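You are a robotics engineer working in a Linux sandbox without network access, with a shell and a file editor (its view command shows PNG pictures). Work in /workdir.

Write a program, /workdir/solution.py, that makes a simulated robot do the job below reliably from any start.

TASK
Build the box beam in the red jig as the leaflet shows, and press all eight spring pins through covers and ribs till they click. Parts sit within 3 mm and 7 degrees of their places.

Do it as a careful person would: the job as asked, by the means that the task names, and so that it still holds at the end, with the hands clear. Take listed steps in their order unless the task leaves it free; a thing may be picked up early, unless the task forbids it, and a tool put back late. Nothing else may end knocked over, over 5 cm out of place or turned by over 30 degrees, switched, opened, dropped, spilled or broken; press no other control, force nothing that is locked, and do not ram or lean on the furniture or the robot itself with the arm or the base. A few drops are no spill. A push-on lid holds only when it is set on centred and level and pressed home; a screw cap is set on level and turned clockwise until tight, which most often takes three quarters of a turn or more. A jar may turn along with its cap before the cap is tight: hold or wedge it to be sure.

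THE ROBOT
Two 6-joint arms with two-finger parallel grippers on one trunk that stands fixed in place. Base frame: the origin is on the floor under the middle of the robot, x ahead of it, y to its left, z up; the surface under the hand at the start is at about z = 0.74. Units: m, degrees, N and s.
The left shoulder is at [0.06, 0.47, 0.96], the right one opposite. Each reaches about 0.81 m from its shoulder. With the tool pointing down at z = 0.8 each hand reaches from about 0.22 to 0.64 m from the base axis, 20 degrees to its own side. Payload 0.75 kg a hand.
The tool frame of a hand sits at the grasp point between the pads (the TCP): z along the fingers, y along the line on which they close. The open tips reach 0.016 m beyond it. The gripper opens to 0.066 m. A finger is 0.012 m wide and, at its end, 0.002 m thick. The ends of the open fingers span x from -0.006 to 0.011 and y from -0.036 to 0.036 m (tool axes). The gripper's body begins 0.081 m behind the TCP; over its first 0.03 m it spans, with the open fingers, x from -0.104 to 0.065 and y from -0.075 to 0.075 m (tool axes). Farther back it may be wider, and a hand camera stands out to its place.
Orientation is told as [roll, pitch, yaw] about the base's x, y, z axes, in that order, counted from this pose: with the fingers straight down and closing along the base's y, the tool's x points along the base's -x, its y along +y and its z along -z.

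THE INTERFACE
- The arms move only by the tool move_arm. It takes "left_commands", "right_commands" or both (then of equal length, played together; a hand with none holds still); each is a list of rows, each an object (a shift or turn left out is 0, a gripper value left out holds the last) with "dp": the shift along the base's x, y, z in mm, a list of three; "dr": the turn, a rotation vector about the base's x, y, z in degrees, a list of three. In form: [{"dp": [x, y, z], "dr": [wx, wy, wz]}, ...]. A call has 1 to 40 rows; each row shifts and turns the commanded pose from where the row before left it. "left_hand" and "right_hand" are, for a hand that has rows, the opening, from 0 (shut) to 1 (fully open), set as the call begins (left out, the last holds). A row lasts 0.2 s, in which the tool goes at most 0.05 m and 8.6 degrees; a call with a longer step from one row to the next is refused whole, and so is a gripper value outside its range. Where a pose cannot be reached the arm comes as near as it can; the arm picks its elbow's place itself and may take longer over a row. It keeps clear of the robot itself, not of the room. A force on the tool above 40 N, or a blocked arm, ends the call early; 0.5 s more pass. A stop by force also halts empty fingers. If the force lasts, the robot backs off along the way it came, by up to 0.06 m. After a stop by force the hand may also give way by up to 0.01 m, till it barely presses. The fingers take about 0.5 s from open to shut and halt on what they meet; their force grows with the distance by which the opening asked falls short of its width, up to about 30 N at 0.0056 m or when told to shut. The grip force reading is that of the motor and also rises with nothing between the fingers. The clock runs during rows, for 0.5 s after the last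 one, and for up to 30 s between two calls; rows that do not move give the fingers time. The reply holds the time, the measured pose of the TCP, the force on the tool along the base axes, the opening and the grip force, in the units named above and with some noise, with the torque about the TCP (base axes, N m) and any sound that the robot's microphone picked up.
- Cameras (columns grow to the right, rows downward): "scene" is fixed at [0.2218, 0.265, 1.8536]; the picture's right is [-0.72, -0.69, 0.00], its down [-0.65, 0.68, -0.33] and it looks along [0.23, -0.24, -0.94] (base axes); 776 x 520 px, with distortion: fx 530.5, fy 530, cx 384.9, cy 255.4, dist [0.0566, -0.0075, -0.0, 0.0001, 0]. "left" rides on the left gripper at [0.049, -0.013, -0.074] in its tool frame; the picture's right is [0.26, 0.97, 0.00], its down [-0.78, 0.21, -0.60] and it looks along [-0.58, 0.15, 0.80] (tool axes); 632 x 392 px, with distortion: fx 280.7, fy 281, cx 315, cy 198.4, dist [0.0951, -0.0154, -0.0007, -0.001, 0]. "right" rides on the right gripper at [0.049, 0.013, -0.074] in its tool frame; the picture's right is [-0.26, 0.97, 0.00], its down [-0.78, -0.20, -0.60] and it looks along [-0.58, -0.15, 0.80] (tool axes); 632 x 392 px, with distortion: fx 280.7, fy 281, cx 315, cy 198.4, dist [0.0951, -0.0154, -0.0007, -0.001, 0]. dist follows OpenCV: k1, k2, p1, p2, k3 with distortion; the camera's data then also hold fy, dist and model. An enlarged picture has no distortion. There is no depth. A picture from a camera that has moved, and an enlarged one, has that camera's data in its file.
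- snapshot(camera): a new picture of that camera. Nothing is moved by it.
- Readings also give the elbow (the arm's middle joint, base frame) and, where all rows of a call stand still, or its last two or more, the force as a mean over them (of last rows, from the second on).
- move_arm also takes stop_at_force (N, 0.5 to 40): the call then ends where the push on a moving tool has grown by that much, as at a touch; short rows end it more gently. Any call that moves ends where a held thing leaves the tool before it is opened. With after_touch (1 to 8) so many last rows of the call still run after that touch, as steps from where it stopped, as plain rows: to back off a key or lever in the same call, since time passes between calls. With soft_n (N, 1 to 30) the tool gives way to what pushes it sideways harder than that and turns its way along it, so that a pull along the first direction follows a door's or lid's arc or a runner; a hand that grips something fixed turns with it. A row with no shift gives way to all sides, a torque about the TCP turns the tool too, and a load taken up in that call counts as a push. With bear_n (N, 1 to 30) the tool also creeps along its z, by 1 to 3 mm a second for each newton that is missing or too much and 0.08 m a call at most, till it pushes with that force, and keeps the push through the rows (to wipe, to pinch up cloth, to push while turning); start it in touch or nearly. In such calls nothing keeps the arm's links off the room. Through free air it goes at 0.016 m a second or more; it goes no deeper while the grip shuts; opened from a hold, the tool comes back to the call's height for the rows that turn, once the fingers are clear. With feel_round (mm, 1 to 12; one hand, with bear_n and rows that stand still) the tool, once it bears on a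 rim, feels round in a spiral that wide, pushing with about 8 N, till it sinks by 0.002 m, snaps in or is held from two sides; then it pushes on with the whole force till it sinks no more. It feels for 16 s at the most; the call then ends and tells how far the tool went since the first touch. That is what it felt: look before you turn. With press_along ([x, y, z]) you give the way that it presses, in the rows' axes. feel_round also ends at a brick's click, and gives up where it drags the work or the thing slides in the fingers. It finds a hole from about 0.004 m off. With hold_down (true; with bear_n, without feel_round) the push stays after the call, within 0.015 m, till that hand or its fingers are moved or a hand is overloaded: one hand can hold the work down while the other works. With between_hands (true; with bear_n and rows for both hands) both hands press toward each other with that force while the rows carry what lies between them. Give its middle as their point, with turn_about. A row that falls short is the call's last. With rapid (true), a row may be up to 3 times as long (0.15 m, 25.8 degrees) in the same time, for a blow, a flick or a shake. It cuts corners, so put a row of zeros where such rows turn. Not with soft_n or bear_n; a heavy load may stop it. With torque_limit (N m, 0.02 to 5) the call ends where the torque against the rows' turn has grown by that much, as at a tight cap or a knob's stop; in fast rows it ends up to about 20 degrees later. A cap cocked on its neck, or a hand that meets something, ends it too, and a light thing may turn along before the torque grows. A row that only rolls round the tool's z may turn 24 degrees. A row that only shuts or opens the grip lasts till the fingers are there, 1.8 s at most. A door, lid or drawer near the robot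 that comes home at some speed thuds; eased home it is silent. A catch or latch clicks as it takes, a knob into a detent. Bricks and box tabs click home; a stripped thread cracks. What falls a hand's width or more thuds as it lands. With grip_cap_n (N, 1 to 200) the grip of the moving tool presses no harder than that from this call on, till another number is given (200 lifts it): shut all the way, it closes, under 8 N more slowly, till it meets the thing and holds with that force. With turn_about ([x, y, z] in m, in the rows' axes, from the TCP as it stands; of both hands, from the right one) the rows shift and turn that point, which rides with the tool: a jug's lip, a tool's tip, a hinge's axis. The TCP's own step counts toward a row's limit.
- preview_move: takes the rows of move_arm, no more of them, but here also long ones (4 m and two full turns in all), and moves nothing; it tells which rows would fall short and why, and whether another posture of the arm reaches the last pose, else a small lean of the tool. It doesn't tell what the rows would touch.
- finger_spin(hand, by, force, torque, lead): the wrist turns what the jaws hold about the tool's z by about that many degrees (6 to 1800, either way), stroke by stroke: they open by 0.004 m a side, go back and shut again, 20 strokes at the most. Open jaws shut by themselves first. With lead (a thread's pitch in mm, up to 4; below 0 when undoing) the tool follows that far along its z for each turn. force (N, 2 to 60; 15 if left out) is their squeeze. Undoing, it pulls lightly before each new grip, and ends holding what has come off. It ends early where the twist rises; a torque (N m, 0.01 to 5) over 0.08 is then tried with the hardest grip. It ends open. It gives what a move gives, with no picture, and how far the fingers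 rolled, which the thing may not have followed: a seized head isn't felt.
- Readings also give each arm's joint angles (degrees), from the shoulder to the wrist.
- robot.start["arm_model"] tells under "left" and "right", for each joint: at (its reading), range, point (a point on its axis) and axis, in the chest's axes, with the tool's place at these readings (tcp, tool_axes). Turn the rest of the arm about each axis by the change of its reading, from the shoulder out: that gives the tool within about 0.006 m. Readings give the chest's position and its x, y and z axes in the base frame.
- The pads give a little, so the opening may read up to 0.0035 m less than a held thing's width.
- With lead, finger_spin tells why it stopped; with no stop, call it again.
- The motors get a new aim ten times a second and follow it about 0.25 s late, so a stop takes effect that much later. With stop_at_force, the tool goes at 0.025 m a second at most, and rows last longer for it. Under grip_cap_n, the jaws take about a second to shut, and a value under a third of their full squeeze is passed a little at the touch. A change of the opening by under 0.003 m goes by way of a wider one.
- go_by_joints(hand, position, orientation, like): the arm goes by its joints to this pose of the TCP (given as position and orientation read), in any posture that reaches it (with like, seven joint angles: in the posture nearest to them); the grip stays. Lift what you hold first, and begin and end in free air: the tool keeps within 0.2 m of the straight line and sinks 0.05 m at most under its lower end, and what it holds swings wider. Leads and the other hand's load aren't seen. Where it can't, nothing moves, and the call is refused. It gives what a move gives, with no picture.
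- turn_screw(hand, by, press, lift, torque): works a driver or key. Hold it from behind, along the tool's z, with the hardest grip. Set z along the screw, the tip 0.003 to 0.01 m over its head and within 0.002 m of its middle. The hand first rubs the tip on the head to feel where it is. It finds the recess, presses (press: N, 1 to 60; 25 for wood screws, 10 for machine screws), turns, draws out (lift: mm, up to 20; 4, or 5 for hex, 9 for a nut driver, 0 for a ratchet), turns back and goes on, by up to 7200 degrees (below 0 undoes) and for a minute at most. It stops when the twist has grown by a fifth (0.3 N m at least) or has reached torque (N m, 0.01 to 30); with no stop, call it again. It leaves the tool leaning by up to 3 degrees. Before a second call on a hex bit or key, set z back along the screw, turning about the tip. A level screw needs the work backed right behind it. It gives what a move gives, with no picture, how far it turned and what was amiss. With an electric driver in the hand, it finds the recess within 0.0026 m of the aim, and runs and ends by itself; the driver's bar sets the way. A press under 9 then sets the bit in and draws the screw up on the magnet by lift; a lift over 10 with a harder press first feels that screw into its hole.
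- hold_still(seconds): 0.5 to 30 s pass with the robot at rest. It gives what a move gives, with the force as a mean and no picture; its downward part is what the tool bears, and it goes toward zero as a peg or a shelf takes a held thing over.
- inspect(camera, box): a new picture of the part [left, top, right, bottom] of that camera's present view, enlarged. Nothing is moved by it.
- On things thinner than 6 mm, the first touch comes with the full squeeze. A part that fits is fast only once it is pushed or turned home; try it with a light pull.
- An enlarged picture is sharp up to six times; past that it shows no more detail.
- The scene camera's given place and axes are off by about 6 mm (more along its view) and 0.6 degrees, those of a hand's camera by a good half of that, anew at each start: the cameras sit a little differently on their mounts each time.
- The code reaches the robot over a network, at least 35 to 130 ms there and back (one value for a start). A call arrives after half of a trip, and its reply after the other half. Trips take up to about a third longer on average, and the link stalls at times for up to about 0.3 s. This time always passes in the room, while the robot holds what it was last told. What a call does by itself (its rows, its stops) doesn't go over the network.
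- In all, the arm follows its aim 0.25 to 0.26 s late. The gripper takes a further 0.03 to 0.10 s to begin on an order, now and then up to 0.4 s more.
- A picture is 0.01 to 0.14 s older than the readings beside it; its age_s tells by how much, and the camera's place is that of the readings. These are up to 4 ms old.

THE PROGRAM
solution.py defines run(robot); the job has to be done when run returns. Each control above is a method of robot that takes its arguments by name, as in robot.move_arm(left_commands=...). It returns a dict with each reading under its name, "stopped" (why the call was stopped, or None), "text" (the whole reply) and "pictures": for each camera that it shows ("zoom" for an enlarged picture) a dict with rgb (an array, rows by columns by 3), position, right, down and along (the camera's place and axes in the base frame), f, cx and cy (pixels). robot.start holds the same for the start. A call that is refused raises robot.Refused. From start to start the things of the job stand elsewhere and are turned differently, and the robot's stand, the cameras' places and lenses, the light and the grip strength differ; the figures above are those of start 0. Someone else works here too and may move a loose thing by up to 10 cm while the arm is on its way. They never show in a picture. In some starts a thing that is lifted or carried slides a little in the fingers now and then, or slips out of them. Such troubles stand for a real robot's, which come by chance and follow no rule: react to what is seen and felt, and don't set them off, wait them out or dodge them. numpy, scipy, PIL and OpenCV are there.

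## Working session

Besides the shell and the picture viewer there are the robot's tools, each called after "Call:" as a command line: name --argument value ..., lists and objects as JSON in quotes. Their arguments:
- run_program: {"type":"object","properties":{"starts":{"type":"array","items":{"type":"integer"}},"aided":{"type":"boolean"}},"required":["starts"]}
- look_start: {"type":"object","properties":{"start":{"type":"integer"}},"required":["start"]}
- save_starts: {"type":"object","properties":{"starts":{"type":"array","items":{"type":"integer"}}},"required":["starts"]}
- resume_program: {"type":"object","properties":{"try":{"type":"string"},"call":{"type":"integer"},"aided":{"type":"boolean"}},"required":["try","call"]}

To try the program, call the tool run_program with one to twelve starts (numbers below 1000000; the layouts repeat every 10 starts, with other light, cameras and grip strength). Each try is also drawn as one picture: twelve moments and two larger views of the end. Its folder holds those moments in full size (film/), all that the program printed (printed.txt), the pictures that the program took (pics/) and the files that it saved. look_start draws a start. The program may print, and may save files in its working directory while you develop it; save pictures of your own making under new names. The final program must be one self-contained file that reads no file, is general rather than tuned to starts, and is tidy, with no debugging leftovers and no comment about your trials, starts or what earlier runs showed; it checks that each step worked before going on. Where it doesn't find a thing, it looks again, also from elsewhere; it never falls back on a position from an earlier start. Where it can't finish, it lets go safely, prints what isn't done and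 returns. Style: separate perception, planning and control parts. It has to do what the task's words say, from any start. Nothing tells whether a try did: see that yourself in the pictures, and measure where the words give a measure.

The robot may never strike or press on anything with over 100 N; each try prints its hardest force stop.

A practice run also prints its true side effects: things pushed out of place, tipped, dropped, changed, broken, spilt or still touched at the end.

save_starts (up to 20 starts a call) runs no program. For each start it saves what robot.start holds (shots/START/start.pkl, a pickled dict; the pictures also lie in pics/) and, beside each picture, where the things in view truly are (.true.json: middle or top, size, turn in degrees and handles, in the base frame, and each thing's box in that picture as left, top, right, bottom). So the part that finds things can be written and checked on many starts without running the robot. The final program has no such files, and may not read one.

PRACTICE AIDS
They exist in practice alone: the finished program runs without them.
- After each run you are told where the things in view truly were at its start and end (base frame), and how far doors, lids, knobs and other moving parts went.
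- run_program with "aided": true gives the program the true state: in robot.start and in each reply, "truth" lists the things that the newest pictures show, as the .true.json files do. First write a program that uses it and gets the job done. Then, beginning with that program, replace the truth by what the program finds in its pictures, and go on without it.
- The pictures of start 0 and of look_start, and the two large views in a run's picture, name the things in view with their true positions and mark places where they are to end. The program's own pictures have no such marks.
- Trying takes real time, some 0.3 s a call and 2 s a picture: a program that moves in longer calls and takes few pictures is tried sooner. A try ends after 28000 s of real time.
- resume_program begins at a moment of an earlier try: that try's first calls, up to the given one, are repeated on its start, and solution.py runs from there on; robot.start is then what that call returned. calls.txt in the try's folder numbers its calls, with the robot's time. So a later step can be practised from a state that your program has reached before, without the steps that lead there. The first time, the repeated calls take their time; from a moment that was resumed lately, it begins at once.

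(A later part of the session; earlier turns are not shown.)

```bash
cd /workdir && wc -l src/*.py && cat src/a_geometry.py src/b_shapes.py
```

```text
   211 src/a_geometry.py
   159 src/b_shapes.py
   274 src/c1_fitting.py
   160 src/c2_survey.py
   190 src/d_kinematics.py
   499 src/e_planning.py
   224 src/f_arm.py
   182 src/g_cell.py
   223 src/h_skills.py
    64 src/i_job.py
  2186 total
"""Builds the box beam in the red jig: channel, ribs, baffles, covers and spring pins.

Lengths are millimetres and angles degrees unless a name says otherwise. A pose is a 4 x 4 matrix.
The file has four parts: geometry, perception, planning and control; the job itself comes last.
"""
import functools
import itertools

import cv2
import numpy as np
from scipy.spatial import ConvexHull
from scipy.spatial.transform import Rotation

cv2.setNumThreads(1)

# ======================================================================================
# GEOMETRY: poses and the shapes of the things
# ======================================================================================

X, Y, Z = np.eye(3)
TABLE = 740.0
POINTING_DOWN = np.diag([-1.0, 1.0, -1.0])


def unit(v):
    return np.asarray(v, float) / max(np.linalg.norm(v), 1e-12)


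def turn(vector):
    """Rotation matrix of a rotation vector in degrees."""
    return cv2.Rodrigues(np.radians(np.asarray(vector, float)))[0]


def turn_of(rotation):
    return Rotation.from_matrix(rotation[:3, :3]).as_rotvec(degrees=True)


def pose(place=(0, 0, 0), rotation=None):
    out = np.eye(4)
    out[:3, 3] = place
    if rotation is not None:
        out[:3, :3] = rotation
    return out


def level_pose(place, yaw):
    return pose(place, turn(yaw * Z))


def inverse(a):
    return pose(-a[:3, :3].T @ a[:3, 3], a[:3, :3].T)


def carry(a, points):
    return np.asarray(points, float) @ a[:3, :3].T + a[:3, 3]


def shifted(a, by):
    return pose(a[:3, 3] + by, a[:3, :3])


def nudged(a, step):
    """Pose a, shifted by step[:3] and turned about its own origin by step[3:], both in outer axes."""
    return pose(a[:3, 3] + step[:3], turn(step[3:]) @ a[:3, :3])


def gap(a, b):
    """The step that nudges pose a onto pose b."""
    return np.r_[b[:3, 3] - a[:3, 3], turn_of(b[:3, :3] @ a[:3, :3].T)]


def yaw_of(a):
    return np.degrees(np.arctan2(a[1, 0], a[0, 0]))


def angle_between(u, v):
    return np.degrees(np.arccos(np.clip(unit(u) @ unit(v), -1, 1)))


class Shape:
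    """A rigid thing: the edges that a camera can see, and convex solids that hide and collide."""

    def __init__(self):
        self.edges = np.zeros((0, 2, 3))
        self.solids = []
        self._planes = self._ridges = None

    @staticmethod
    def lift(outline, axis, at):
        return np.insert(np.asarray(outline, float), axis, at, axis=1)

    def line(self, points, closed=False):
        points = np.asarray(points, float)
        pairs = np.stack([points, np.roll(points, -1, 0)], 1)
        self.edges = np.concatenate([self.edges, pairs if closed else pairs[:-1]])

    def solid(self, outline, axis, low, high):
        self.solids.append(np.vstack([self.lift(outline, axis, low), self.lift(outline, axis, high)]))

    def prism(self, outline, axis, low, high, convex=True):
        """The outline, drawn in the two other axes, pulled along the given axis."""
        near, far = self.lift(outline, axis, low), self.lift(outline, axis, high)
        self.line(near, True)
        self.line(far, True)
        self.edges = np.concatenate([self.edges, np.stack([near, far], 1)])
        if convex:
            self.solid(outline, axis, low, high)

    def ring(self, middle, radius, axis, at):
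        angles = np.arange(16) * np.pi / 8
        self.line(self.lift(np.asarray(middle) + radius * np.c_[np.cos(angles), np.sin(angles)], axis, at), True)

    def planes(self):
        """For each solid the planes of its faces, padded to one length: (solids, faces, 4)."""
        if self._planes is None:
            faces = [np.unique(ConvexHull(s).equations.round(5), axis=0) for s in self.solids]
            most = max(len(f) for f in faces)
            self._planes = np.array([np.vstack([f, f[:1].repeat(most - len(f), 0)]) for f in faces], np.float32)
        return self._planes

    def corners(self):
        return np.vstack(self.solids)

    def ridges(self):
        """Points along the edges of the solids."""
        if self._ridges is None:
            points = []
            for solid in self.solids:
                hull = ConvexHull(solid)
                for face, others, plane in zip(hull.simplices, hull.neighbors, hull.equations):
                    for k in np.flatnonzero(hull.equations[others, :3] @ plane[:3] < 0.999):
                        a, b = solid[np.sort(np.delete(face, k))]
                        length = np.linalg.norm(b - a)
                        points.append(np.linspace(a, b, int(length / (2.5 if length < 190 else 6)) + 2))
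            points = np.vstack(points)
            self._ridges = points[np.unique(np.rint(points / 1.2), axis=0, return_index=True)[1]]
        return self._ridges

    def edges_from(self, eye):
        return self.edges

    def heights(self, at, places):
        """How high the solids reach over places on the table, given the shape's pose."""
        planes = self.planes().astype(float)
        normals = planes[..., :3] @ at[:3, :3].T
        level = normals[..., :2] @ (places - at[:2, 3]).T + planes[..., 3:]
        crossing = -level / np.where(np.abs(normals[..., 2:]) < 1e-4, 1e-4, normals[..., 2:])
        tops = np.where(normals[..., 2:] > -1e-4, crossing, np.inf).min(1)
        bottoms = np.where(normals[..., 2:] <= -1e-4, crossing, -np.inf).max(1)
        return np.where(tops > bottoms, tops + at[2, 3], TABLE).max(0)

    def hides(self, points, eye, margin):
        """Which points lie behind the solids, grown by margin, as seen from eye (all in own axes)."""
        planes = self.planes()
        at_point = planes[..., :3] @ points.T.astype(np.float32) + (planes[..., 3:] - np.float32(margin))
        at_eye = planes[..., :3] @ eye.astype(np.float32)[:, None] + (planes[..., 3:] - np.float32(margin))
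        slope = at_point - at_eye
        crossing = at_point / np.where(np.abs(slope) < 1e-6, np.float32(-1e-6), slope)
        enter = np.where(slope >= 1e-6, crossing, 0).max(1)
        leave = np.where(slope < 1e-6, crossing, 1).min(1)
        return (np.maximum(enter, 0) < np.minimum(leave, 1)).any(0)


class TurnedShape(Shape):
    """A thing turned about its z axis from a profile of (height, radius); its outline moves with the eye."""

    def __init__(self, profile, rims):
        super().__init__()
        self.profile = np.array(profile, float)
        angles = np.arange(12) * np.pi / 6
        circle = np.c_[np.cos(angles), np.sin(angles)]
        for low, high in zip(self.profile, self.profile[1:]):
            if high[0] > low[0]:
                self.solids.append(np.vstack([self.lift(circle * r, 2, z) for z, r in (low, high)]))
        for height, radius in self.profile[list(rims)]:
            self.ring((0, 0), radius, 2, height)

    def edges_from(self, eye):
        reach, bearing = np.hypot(eye[0], eye[1]), np.arctan2(eye[1], eye[0])
        sides = []
        for (z0, r0), (z1, r1) in zip(self.profile, self.profile[1:]):
            if z1 > z0:
                cosine = (r0 + (r1 - r0) / (z1 - z0) * (eye[2] - z0)) / max(reach, 1e-6)
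                for sign in (1, -1):
                    a = bearing + sign * np.arccos(np.clip(cosine, -1, 1))
                    sides.append([[r0 * np.cos(a), r0 * np.sin(a), z0], [r1 * np.cos(a), r1 * np.sin(a), z1]])
        return np.concatenate([self.edges, sides])


def joined(parts):
    """One shape made of several, each a (shape, pose)."""
    whole = Shape()
    whole.edges = np.concatenate([carry(at, shape.edges) for shape, at in parts])
    whole.solids = [carry(at, solid) for shape, at in parts for solid in shape.solids]
    return whole


def rectangle(u0, u1, v0, v1):
    return [(u0, v0), (u1, v0), (u1, v1), (u0, v1)]


def mirrored(half):
    """A whole outline from its half with positive first coordinates."""
    return list(half) + [(-u, v) for u, v in reversed(half)]


def box_shape(low, high):
    shape = Shape()
    shape.prism(rectangle(low[0], high[0], low[1], high[1]), 2, low[2], high[2])
    return shape



RIB_NOTCHES, BAFFLE_NOTCHES = (-103, -25, 25, 103), (-128, 0, 128)
COVER_HOLES = [(x, y) for x in (-30, 30) for y in (-16.5, 16.5)]
RACK_SLOTS = [pose((x, 0, 6)) for x in (-40, 0, 40)]
PIN_SHOULDER, PIN_COLLAR, PIN_LENGTH = 12.8, 38.5, 45.0


def channel_shape():
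    shape, crest = Shape(), [(-135, 46)]
    for n in sorted(RIB_NOTCHES + BAFFLE_NOTCHES):
        crest += [(n - 3.4, 46), (n - 1.4, 43), (n - 1.4, 31), (n + 1.4, 31), (n + 1.4, 43), (n + 3.4, 46)]
    crest += [(135, 46)]
    teeth = [(-135, 31), (-135, 43)] + crest + [(135, 43), (135, 31)]
    for side in (1, -1):
        for y, foot in ((27, 0), (25, 2)):
            shape.line(shape.lift([(-135, foot)] + crest + [(135, foot)], 1, side * y), True)
            shape.line([(side * 135, -y, foot), (side * 135, y, foot)])
        for x, z in crest:
            shape.line([(x, side * 27, z), (x, side * 25, z)])
        shape.solid(rectangle(-135, 135, 0, 31), 1, side * 27, side * 25)
        for first in range(0, len(teeth), 6):
            shape.solid(teeth[first:first + 6], 1, side * 27, side * 25)
    shape.solid(rectangle(-135, 135, -27, 27), 2, 0, 2)
    return shape


def web_shape(back, front, height):
    """The plate with two ears that ribs and baffles have in common."""
    shape, lower = Shape(), [(22.5, 0), (24.6, 2.6), (24.6, 29.5)]
    shape.prism(mirrored(lower + [(30, 29.5), (30, height)]), 0, back, front, convex=False)
    shape.solid(mirrored(lower), 0, back, front)
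    shape.solid(rectangle(-30, 30, 29.5, height), 0, back, front)
    for x in (back, front):
        shape.ring((0, 18), 8.1, 0, x)
    return shape


def rib_shape():
    shape = web_shape(-9, -7, 38)
    shape.prism(rectangle(-7, 9, -24.55, 24.55), 2, 36, 38)
    shape.prism(rectangle(-7, 9, -22.5, 22.5), 2, 0, 1.6)
    for y in (-16.5, 16.5):
        shape.ring((1, y), 2.6, 2, 38)
    return shape


def baffle_shape():
    shape = web_shape(-1, 1, 66)
    for x in (-1, 1):
        shape.ring((0, 57), 3.35, 0, x)
    return shape


def cover_shape():
    shape = Shape()
    shape.prism(mirrored([(5.5, 15), (5.5, 0), (24.5, 0), (24.5, 2), (7.5, 2), (7.5, 17)]), 0, -62.5, 62.5, convex=False)
    shape.solid(rectangle(-7.5, 7.5, 15, 17), 0, -62.5, 62.5)
    for side in (1, -1):
        shape.solid(rectangle(side * 5.5, side * 24.5, 0, 2), 0, -62.5, 62.5)
        shape.solid(rectangle(side * 5.5, side * 7.5, 0, 17), 0, -62.5, 62.5)
    for hole in COVER_HOLES:
        shape.ring(hole, 2.85, 2, 2)
    return shape


def pin_shape():
    return TurnedShape([(0, 0.7), (3.8, 2.1), (PIN_SHOULDER, 2.1), (PIN_SHOULDER, 6), (35.4, 6), (35.4, 7),
                        (PIN_COLLAR, 7), (PIN_COLLAR, 3.5), (PIN_LENGTH, 3.5)], rims=[0, 2, 3, 5, 6, 7, 8])


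def jig_shape():
    shape = box_shape((-164.7, -54.75, 0.3), (164.7, 54.75, 9.1))
    shape.line(shape.lift(rectangle(-45.4, 45.4, 35.7, 50.2), 2, 10.1), True)
    for end in (1, -1):
        shape.prism([(end * x, z) for x, z in ((135.6, 10), (149, 10), (149, 22.25), (138.45, 22.25), (135.6, 17.4))],
                    1, -26.95, 26.95)
        for side in (1, -1):
            shape.prism([(side * y, z) for y, z in ((27.55, 10), (43, 10), (43, 22.25), (30.4, 22.25), (27.55, 17.4))],
                        0, end * 105.1, end * 125)
            shape.ring((end * 155, side * 45), 3.5, 2, 10.2)
    return shape


def stand_shape(half_length, half_width, height, bolt, holes=()):
    """A plain block bolted to the table: the baffles' rack, or the pins' stand."""
    shape = box_shape((-half_length, -half_width, 0), (half_length, half_width, height))
    for signs in itertools.product((1, -1), repeat=2):
        shape.ring(np.multiply(signs, bolt), 3.4, 2, height + 0.5)
        for hole in holes:
            shape.ring(np.multiply(signs, hole), 2.6, 2, height)
    return shape


def fingers_shape(width):
    """The fingers as their own camera sees them, in the tool's frame."""
    shape, half = Shape(), width / 2 - 0.1
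    for side in (1, -1):
        tip = np.array([(7.5, half, 16), (7.5, half + 1.5, 16), (-2.5, half + 1.5, 16), (-2.5, half, 16)]) * [1, side, 1]
        root = np.array([(18, half + 3.7, -34), (18.5, half + 20.6, -34),
                         (-19, half + 20.6, -34), (-19, half + 4.5, -34)]) * [1, side, 1]
        shape.line(tip, True)
        for a, b in zip(tip, root):
            shape.line([a, a + 0.8 * (b - a)])
        shape.solids.append(np.vstack([tip, root]))
        shape.solids.append(np.vstack([root, [(x, side * (half + y), -64) for x in (-27, 27) for y in (5, 25)],
                                       [(27, side * (half + y), -45) for y in (5, 22)]]))
    return shape


def leaflet_shape():
    """The leaflet's stand, from the middle of its lower edge; it leans back along x."""
    shape = Shape()
    shape.line([(152, -211, 264), (0, -211, 0), (0, 211, 0), (152, 211, 264)])
    shape.solid([(0, 0), (152, 264), (190, 0)], 1, -211, 211)
    return shape


class Kind:
    """A sort of thing. Its rests are the ways it can lie on the table, its twins the turns that leave it alike."""

    def __init__(self, name, shape, colour, count=1, weight=0.0, rests=(np.eye(4),), two_fold=True):
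        self.name, self.shape, self.colour, self.count, self.weight = name, shape, colour, count, weight
        self.twins = [np.eye(4)] + [level_pose((0, 0, 0), 180)] * two_fold
        self.rests = []
        for rest in rests:
            corners = carry(rest, shape.corners())
            self.rests.append(shifted(rest, -np.r_[(corners.min(0) + corners.max(0))[:2] / 2, corners[:, 2].min()]))
        self.centre = (shape.corners().min(0) + shape.corners().max(0)) / 2

    def middle(self, at):
        return carry(at, self.centre)

    def tidy(self, at):
        """A pin looks alike however it is rolled; it is given the roll that keeps its y axis level."""
        if not isinstance(self.shape, TurnedShape) or abs(at[2, 2]) > 0.98:
            return at
        level = unit(np.cross(Z, at[:3, 2]))
        return pose(at[:3, 3], np.c_[np.cross(level, at[:3, 2]), level, at[:3, 2]])

    def overlap(self, one, other):
        """Whether two poses are too near each other to belong to two things."""
        return np.linalg.norm(self.middle(one) - self.middle(other)) < 0.8 * np.ptp(self.shape.corners(), axis=0).min() + 1


def tipped(axis, *angles):
    return [pose(rotation=turn(angle * axis)) for angle in angles]


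JIG = Kind("jig", jig_shape(), "red", 1, two_fold=False)
LEAFLET = Kind("leaflet", leaflet_shape(), "white", 1, two_fold=False)
RACK = Kind("rack", stand_shape(65.2, 20.2, 21.3, (56, 12)), "plain", 1)
PIN_STAND = Kind("pin stand", stand_shape(78, 40.2, 16, (75, 37), [(18, 20), (54, 20)]), "white", 1)
CHANNEL = Kind("channel", channel_shape(), "plain", 1, 5.8)
RIB = Kind("rib", rib_shape(), "gold", 4, 0.5, tipped(Y, 0, -90, 90, 180), two_fold=False)
BAFFLE = Kind("baffle", baffle_shape(), "black", 3, 0.5, tipped(Y, 90))
FULL_RACK = Kind("full rack", joined([(RACK.shape, np.eye(4))] + [(BAFFLE.shape, slot) for slot in RACK_SLOTS]), "plain", 1)
COVER = Kind("cover", cover_shape(), "blue", 2, 1.5, tipped(X, 0, 180, 138.6))
PIN = Kind("pin", pin_shape(), "orange", 8, 0.2, tipped(Y, 87.5), two_fold=False)
```

```bash
cd /workdir && cat src/f_arm.py src/g_cell.py
```

```text
# ======================================================================================
# CONTROL: the arms
# ======================================================================================


class Slack:
    """How far each joint trails its aim: a sag by gravity, and a play by friction. Learnt on the way."""

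    def __init__(self):
        sag_per_load = [0, -0.217, -0.25, -0.4, -0.45, 0]
        play = [0.16, 0.35, 0.25, 0.12, 0.22, 0.12]
        play_per_load = [0, 0.095, 0.06, 0, 0, 0]
        self.terms = np.column_stack([sag_per_load, play, play_per_load, np.zeros(6), np.zeros(6)])
        self.doubts = np.array([np.diag([b, 0.15, d, 0.2, 0.05]) ** 2
                                for b, d in zip([0, .04, .08, .3, .3, 0], [0, .03, .05, .1, .1, 0])])

    @staticmethod
    def _features(load, sense):
        return np.column_stack([load, sense, sense * np.abs(load), np.ones(6), sense])

    def lag(self, load, sense):
        return (self.terms * self._features(load, sense)).sum(1)

    def forget(self, distance):
        """Far from where they were learnt, the local terms count for less."""
        self.doubts[:, 3, 3] += min(distance / 200, 1) * 0.15 ** 2 + 0.01 ** 2
        self.doubts[:, 4, 4] += min(distance / 200, 1) * 0.05 ** 2 + 0.01 ** 2

    def learn(self, load, sense, lag, slid, noise):
        """A joint that slid shows its lag; one that stuck shows only that the lag is no smaller."""
        features = self._features(load, sense)
        surprise = lag - self.lag(load, sense)
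        for joint in np.flatnonzero(slid | (surprise * sense > 0)):
            lever = self.doubts[joint] @ features[joint]
            gain = lever / (lever @ features[joint] + noise ** 2)
            self.terms[joint] += gain * surprise[joint]
            self.doubts[joint] -= np.outer(gain, lever)


class Setback(Exception):
    """A step did not work out; the message says what was seen or felt."""


class Arm:
    """Moves one arm to true poses, making up for its errors, its sag and its play."""

    def __init__(self, robot, side):
        self.robot, self.side = robot, side
        self.model, self.slack = ArmModel(robot.start, side), Slack()
        self.linkage = self.model.linkage
        self.take(robot.start)
        self.command, self.aim, self.astray = self.read, self.q, True
        self.opening, self.load, self.parked = FULL_OPENING, None, False

    @property
    def tool(self):
        return self.model.tool(self.q)

    @property
    def width(self):
        return 1000 * float(self.reading("grip_width"))

    def reading(self, name):
        return np.array(self.reply[f"{self.side}_{name}"], float)

    @property
    def payload(self):
        return self.load.kind.weight if self.load else 0.0

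    def loads(self, q):
        return self.linkage.loads(q, self.payload)

    def take(self, reply):
        self.reply, self.read = reply, read_pose(reply, self.side)
        self.q = self.linkage.blend(self.reading("joint angles")[USED_JOINTS], self.read)

    def look(self, box=None):
        """A picture of the hand's camera, placed by the arm's model, in which the fingers count as a screen."""
        reply = self.robot.snapshot(camera=self.side) if box is None else self.robot.inspect(camera=self.side, box=box)
        picture = reply["pictures"][self.side if box is None else "zoom"]
        self.read = told_camera(picture) @ self.model.told_fingers
        self.q = self.linkage.blend(self.q, self.read)
        view = View(picture, self.model.camera(self.q))
        view.screens = [(fingers_shape(self.width), self.tool)]
        return view

    def anchor(self):
        """Gives the robot an absolute command near the present pose, so that the commanded pose is known."""
        wanted = self.linkage.tool(self.q + self.slack.lag(self.loads(self.q), np.zeros(6)))
        place = wanted[:3, 3].round()
        angles = Rotation.from_matrix(wanted[:3, :3] @ POINTING_DOWN).as_euler("xyz", degrees=True).round()
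        self.take(self.robot.go_by_joints(hand=self.side, position=(place / 1000).tolist(), orientation=angles.tolist(),
                                          like=np.insert(self.q, 2, 0).round(1).tolist()))
        self.command = pose(place, Rotation.from_euler("xyz", angles, degrees=True).as_matrix() @ POINTING_DOWN)
        self.aim, self.astray = self.linkage.solve(self.command), False

    def send(self, commands, opening=None, **options):
        """Sends the commanded pose through these poses. The robot rounds each row's shift to tenths."""
        rows = []
        for command in commands:
            whole = gap(self.command, command)
            parts = int(max(np.linalg.norm(whole[:3]) / 48, np.linalg.norm(whole[3:]) / 8.3)) + 1
            for _ in range(parts):
                rows.append(np.r_[(whole[:3] / parts).round(1), (whole[3:] / parts).round(2)])
                self.command = nudged(self.command, rows[-1])
        if opening is not None and opening != self.opening:
            self.opening, options[f"{self.side}_hand"] = opening, min(opening / FULL_OPENING, 1.0)
        self.aim, self.parked, before = self.linkage.solve(self.command), False, self.read
        for first in range(0, len(rows), 40):
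            listed = [{"dp": row[:3].tolist(), "dr": row[3:].tolist()} for row in rows[first:first + 40]]
            self.take(self.robot.move_arm(**{f"{self.side}_commands": listed}, **options))
            trouble = self.reply["stopped"] or ("out of reach" if "out of reach" in self.reply["text"] else None)
            if trouble:
                self.command, self.aim, self.astray = self.read, self.q, True
                raise Setback(f"the {self.side} arm's move ended early: {trouble}")
        self.slack.forget(np.linalg.norm(gap(before, self.read) * [1, 1, 1, 3, 3, 3]))

    def grip(self, opening, **options):
        self.send([self.command], opening, **options)

    def carried(self, opening=None):
        """The hand and its load, each a (shape, pose in the tool's frame)."""
        hand = [(hand_shape(max(self.width, opening or 0) // 4 * 4 + 4, self.side), np.eye(4))]
        return hand + [(self.load.kind.shape, self.load.in_hand)] if self.load else hand

    def travel(self, goal, room, opening=None):
        """Goes over the things to a tool pose."""
        if self.astray:
            self.anchor()
        self.sweep(plan_path(self.model, self.q, goal, self.carried(opening), room), opening=opening)

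    def glide(self, *tools, **options):
        """Goes through tool poses along straight lines."""
        if np.linalg.norm(gap(tools[-1], self.model.tool(self.model.joints(tools[-1])))) > 3:
            raise Setback(f"the {self.side} arm doesn't reach there")
        legs = zip((self.tool,) + tools, tools)
        self.sweep([q for start, end in legs for q in straight(self.model, start, end, self.q)], **options)

    def miss(self, goal, point):
        """The way from a point of the tool to where it would be in the goal pose."""
        return carry(goal, point) - carry(self.tool, point)

    def step_to(self, goal, point, height, free=True):
        """A fine step down, which takes a point of the tool to a height over its place in the goal pose."""
        shift = self.miss(goal, point) + height * Z
        shift[:2] *= 0.8 * (np.linalg.norm(shift[:2]) > 0.3)
        self.nudge(shift, free)

    def lower(self, goal, point, heights, leeway, complaint):
        """Goes down by way of some heights over the goal pose, and complains if the tool stays behind."""
        for height in heights:
            self.step_to(goal, point, height, free=False)
            if -self.miss(goal, point)[2] > height + leeway:
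                raise Setback(f"{complaint}, {-self.miss(goal, point)[2]:.0f} mm short")

    def line_up(self, goal, point, height, within):
        """Comes down till a point of the tool is at a height over its place in the goal pose, and in line with it."""
        for _ in range(4):
            self.glide(shifted(goal, (height + 18) * Z), shifted(goal, (height + 9) * Z))
            self.step_to(goal, point, height + 4)
            self.step_to(goal, point, height)
            if np.linalg.norm(self.miss(goal, point)[:2]) < within:
                break

    def press(self, force):
        """Pushes down with about this force (N), by aims that give each joint its share of it."""
        aim = self.q + self.slack.lag(self.linkage.loads(self.q, self.payload - force), np.eye(6)[1] * (force > 0))
        self.send([self.linkage.tool(step) for step in np.linspace(self.aim, aim, 4)[1:]])

    def park(self, room):
        """Swings the arm out to its side, clear of the work and of the scene camera's view."""
        if not self.parked:
            outward = 1 if self.side == "left" else -1
            self.travel(pose(self.linkage.shoulder + (70, 250 * outward, 60), about_z(75 * outward) @ POINTING_DOWN), room)
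            self.parked = True

    def sweep(self, path, free=True, **options):
        """Takes the joints through the path's angles, to within a millimetre or two at the tool."""
        begin = passed = self.q
        aims, sense = [self.aim], np.zeros(6)
        for q in self.model.spare_shoulder(self.q, path, self.payload):
            moving = np.abs(q - passed) > 0.03
            turned = moving & (np.sign(q - passed) != sense)
            sense, begin = np.where(turned, np.sign(q - passed), sense), np.where(turned, passed, begin)
            if turned.any():
                aims.append(np.where(moving, passed + self.slack.lag(self.loads(passed), sense), aims[-1]))
            aims.append(np.where(moving, q + self.slack.lag(self.loads(q), sense), aims[-1]))
            passed = np.where(moving, q, passed)
        self.send([self.linkage.tool(aim) for aim in paced(np.clip(aims, *self.linkage.limits.T))], **options)
        if free:
            self.slack.learn(self.loads(self.q), sense, self.aim - self.q, (self.q - begin) * sense > 0.2, 0.2)

    def nudge(self, shift, free=True, **options):
        """Shifts the tool finely. The command isn't turned, since small turns make the wrist jitter."""
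        shift = self.linkage.tool(self.model.joints(shifted(self.tool, shift)))[:3, 3] - self.linkage.tool(self.q)[:3, 3]
        length = np.linalg.norm(shift)
        parts = [1 - rest / length for rest in (22, 12, 6, 2.2) if rest < length - 1.5] + [1]
        q, aim, command, commands, sense = self.q, self.aim, self.command, [], np.zeros(6)
        begin, start = self.q, self.linkage.tool(self.q)[:3, 3]
        for part in parts:
            load = self.loads(q)
            upper = np.maximum(self.slack.lag(load, np.ones(6)), aim - q)
            lower = np.minimum(self.slack.lag(load, -np.ones(6)), aim - q)
            moves, steers = self.linkage.jacobian(q)[:3], np.linalg.inv(self.linkage.jacobian(aim))[:, :3]
            wanted = start + part * shift - self.linkage.tool(q)[:3, 3]
            step = wanted.copy()
            for _ in range(40):
                lag = aim + steers @ step - q
                step += 0.6 * (wanted - moves @ (lag - np.clip(lag, lower, upper)))
                step = wanted + np.clip(step - wanted, [-5, -5, -22], [5, 5, 22])
            if part == 1 and np.linalg.norm(step) < 2:
                commands.append(shifted(command, step + 2.2 * Z))
            command = shifted(command, step)
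            commands.append(command)
            aim = self.linkage.solve(command)
            slid = aim - q - np.clip(aim - q, lower, upper)
            turned = (np.abs(slid) > 0.01) & (np.sign(slid) != sense)
            sense, begin = np.where(turned, np.sign(slid), sense), np.where(turned, q, begin)
            q = q + slid
        self.send(commands, **options)
        if free:
            sense = np.where(np.abs(self.q - begin) > 0.1, np.sign(self.q - begin), sense)
            self.slack.learn(self.loads(self.q), sense, self.aim - self.q, (self.q - begin) * sense > 0.1, 0.06)


# ======================================================================================
# CONTROL: what is known of the table, and how the robot looks for it
# ======================================================================================

SURVEYED = np.array([200, -680]), np.array([900, 680])


class Thing:
    """A thing on the bench. It is loose on the table, held, set in the beam, fixed, or lost."""

    def __init__(self, kind, at, state="loose"):
        self.kind, self.at, self.state = kind, at, state
        self.in_hand, self.grasp, self.failures = None, None, 0

    def lies(self):
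        return self.state not in ("held", "lost")

    def slip_doubt(self, tool, slide, swing, side):
        """Doubt about a held part, which may slide and swing between the pads, but only a little across them."""
        lever = -(tool @ self.in_hand)[:3, :3] @ self.grasp.point
        return doubt((slide, side / 3 + 0.1, slide), (side, swing, side), tool, lever)


class Bench:
    """The two arms, the cameras, and the things that they have found."""

    def __init__(self, robot):
        self.robot = robot
        self.arms = [Arm(robot, "left"), Arm(robot, "right")]
        self.things, self.table_edge = [], 290.0
        self.scene = View(robot.start["pictures"]["scene"])

    def of(self, kind, state=None):
        return [thing for thing in self.things if thing.kind is kind and state in (None, thing.state)]

    def shapes(self, *left_out):
        return [(thing.kind.shape, thing.at) for thing in self.things if thing not in left_out and thing.lies()]

    def room(self, *left_out):
        return Room(self.shapes(*left_out) + [(PLATFORM, np.eye(4))])

    def summon(self, side):
        """The arm of that side, once the other is out of its way."""
        for arm in self.arms:
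            if arm.side != side:
                arm.park(self.room())
        return self.arms[side == "right"]

    def recognise(self, view, thing):
        """Takes a loose thing's pose from a hand's picture; tells whether it was there."""
        kind, screens = thing.kind, self.shapes(thing)
        guesses = [thing.at]
        if kind is PIN:
            guesses.append(lay_pin(view.camera[:3, 3], thing.at @ pose((0, 0, 51), turn(180 * X)), screens))
        elif kind is RIB:
            guesses.append(nudged(thing.at, np.r_[0, 0, 0, 180 * Z]))
        fit = max((fit_shape([view], kind.shape, guess, resting_doubt(kind, guess, 4, 7), screens) for guess in guesses),
                  key=lambda fit: fit.merit)
        if fit.holds():
            thing.at = kind.tidy(fit.at)
        return fit.holds()

    def seen_place(self, view, place, *left_out):
        """Where a pose in the beam lies for this picture's arm, going by the jig and by what is built."""
        parts = [(thing.kind.shape, inverse(place) @ thing.at) for thing in self.things
                 if (thing.kind is JIG or thing.state == "set") and thing.kind is not PIN and thing not in left_out]
        screens = [(thing.kind.shape, thing.at) for thing in self.things
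                   if thing.state in ("held", "loose") or thing.state == "set" and thing.kind is PIN or thing in left_out]
        fit = fit_shape([view], joined(parts), place, doubt(1.5, 0.3), screens)
        return fit.at if fit.holds() else place

    def scene_views(self, low, high):
        """Enlarged pictures of the scene camera that cover a patch of the table."""
        grid = np.stack(np.meshgrid(*(np.arange(a, b, 20.0) for a, b in zip(low, high)), [TABLE]), -1).reshape(-1, 3)
        pixels = self.scene.project(grid)
        pixels = pixels[self.scene.shows(pixels)]
        distance = np.linalg.norm(np.median(grid, axis=0) - self.scene.camera[:3, 3])
        size = self.scene.size * min(0.8 * self.scene.f / distance, 1.0)
        views = []
        while len(pixels):
            corner = np.clip(pixels[pixels[:, 0].argmin()] - 20, 0, None)
            corner[1] = pixels[pixels[:, 0] < corner[0] + size[0] - 20, 1].min() - 20
            corner = np.clip(corner, 0, self.scene.size - size)
            box = np.r_[corner, corner + size].astype(int).tolist()
            views.append(View(self.robot.inspect(camera="scene", box=box)["pictures"]["zoom"], self.scene.camera))
            inner = np.where(corner > 0, corner + 8, -1), np.where(corner + size < self.scene.size - 1, corner + size - 8, 1e4)
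            pixels = pixels[~((pixels > inner[0]) & (pixels < inner[1])).all(1)]
        return views

    def calibrate(self, jig):
        """Each hand looks at the jig and at its own fingers from several sides. Gives the jig's true pose."""
        calibration = Calibration([arm.model for arm in self.arms], jig)
        for arm in self.arms:
            outward = 1 if arm.side == "left" else -1
            for tilt, swing, roll, opening in ((5, 0, 0, 66), (25, -40, -60, 50), (35, 0, -140, 66),
                                               (45, 25, 120, 36), (20, 45, 70, 66), (30, -35, 160, 50)):
                target = calibration.jig()[:3, 3] + 50 * outward * Y
                tool = viewpoint(arm.model, target, 230, tilt, outward * swing, outward * roll)
                arm.travel(tool, self.room(), opening)
                view = arm.look()
                camera, view.camera, view.screens = view.camera, np.eye(4), []
                fit = fit_shape([view], fingers_shape(arm.width), arm.model.told_fingers, doubt(4.5, 0.35))
                if fit.support > 0.5:
                    calibration.see_fingers(arm.model, fit)
                view.camera, view.screens = arm.model.camera(arm.q), [(fingers_shape(arm.width), arm.tool)]
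                fit = fit_shape([view], JIG.shape, calibration.jig(), calibration.expected_doubt(arm.model, arm.q), tries=10)
                if fit.support > 0.5:
                    calibration.see_jig(arm.model, arm.q, inverse(view.camera) @ fit.at, fit.spread)
            arm.park(self.room())
        return calibration.jig()

    def take_stock(self):
        """Finds the jig, calibrates arms and scene camera on it, and finds everything else."""
        for arm in self.arms:
            arm.park(self.room())
        views = self.scene_views(*SURVEYED)
        top = top_view(views, *SURVEYED, 0.8)
        masks = colour_masks(top)
        self.add_leaflet(top, masks)
        fits = find_resting(top, masks["red"] & ~self.covered(top), JIG)
        if not fits:
            raise Setback("the jig is not to be seen")
        seen = fit_shape([top], JIG.shape, fits[0].at, doubt((8, 8, 12), (0.1, 0.1, 1))).at
        jig = self.calibrate(fits[0].at)
        self.scene.camera = shifted(self.scene.camera, (TABLE - seen[2, 3]) * Z)
        self.scene.camera = jig @ inverse(level_pose((*seen[:2, 3], TABLE), yaw_of(seen))) @ self.scene.camera
        for view in views:
            view.camera = self.scene.camera
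        self.things = []
        self.first_survey(top_view(views, *SURVEYED, 0.8), jig)

    def add_leaflet(self, top, masks):
        leaflet = find_leaflet(top, masks)
        if leaflet is not None:
            self.things.append(Thing(LEAFLET, leaflet, "fixed"))

    def covered(self, view, *kinds):
        """The pixels that known things of these kinds take up; with none named, all but the jig, which others may lie on."""
        taken = np.zeros(view.seen.shape, bool)
        for thing in self.things:
            if (thing.kind in kinds if kinds else thing.kind is not JIG) and thing.lies():
                rim = 1 if thing.state == "loose" else 7
                taken |= cv2.dilate(silhouette(view, thing.kind.shape, thing.at), np.ones((rim, rim))) > 0
        return taken

    def first_survey(self, top, jig):
        masks = colour_masks(top)
        self.table_edge = find_table_edge(top)
        self.add_leaflet(top, masks)
        self.things.append(Thing(JIG, jig, "fixed"))
        for fit in find_resting(top, masks["white"] & ~self.covered(top), PIN_STAND)[:1]:
            self.things.append(Thing(PIN_STAND, fit.at, "fixed"))
        for fit in find_resting(top, masks["plain"] & ~self.covered(top), FULL_RACK)[:1]:
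            self.things += [Thing(RACK, fit.at, "fixed")] + [Thing(BAFFLE, fit.at @ slot) for slot in RACK_SLOTS]
        for kind in (CHANNEL, RIB, BAFFLE, COVER, PIN):
            self.things += [Thing(kind, np.eye(4), "lost") for _ in range(kind.count - len(self.of(kind)))]
        self.find_lost(top, masks)

    def find_lost(self, view, masks):
        """Gives the lost things the places at which the picture shows things of their kind."""
        for kind in (CHANNEL, RIB, BAFFLE, COVER, PIN):
            for rests in (kind.rests[:1], kind.rests[1:]):
                if not (rests and self.of(kind, "lost")):
                    continue
                mask = masks[kind.colour] & ~(self.covered(view, LEAFLET, PIN) if kind is PIN else self.covered(view))
                for fit in find_resting(view, mask, kind, rests, self.shapes()):
                    lost = self.of(kind, "lost")
                    if lost and fit.merit > (0.38 if kind is PIN else 0.52):
                        thing = min(lost, key=lambda thing: np.linalg.norm(kind.middle(thing.at) - kind.middle(fit.at)))
                        thing.at, thing.state = kind.tidy(fit.at), "loose"

    def survey(self):
        """Finds the loose things anew, but for the baffles, which stand nearly edge-on to the scene camera."""
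        for arm in self.arms:
            arm.park(self.room())
        top = top_view(self.scene_views(*SURVEYED), *SURVEYED, 0.8)
        for thing in self.things:
            if thing.state == "loose" and thing.kind is not BAFFLE:
                thing.state = "lost"
        self.find_lost(top, colour_masks(top))
```

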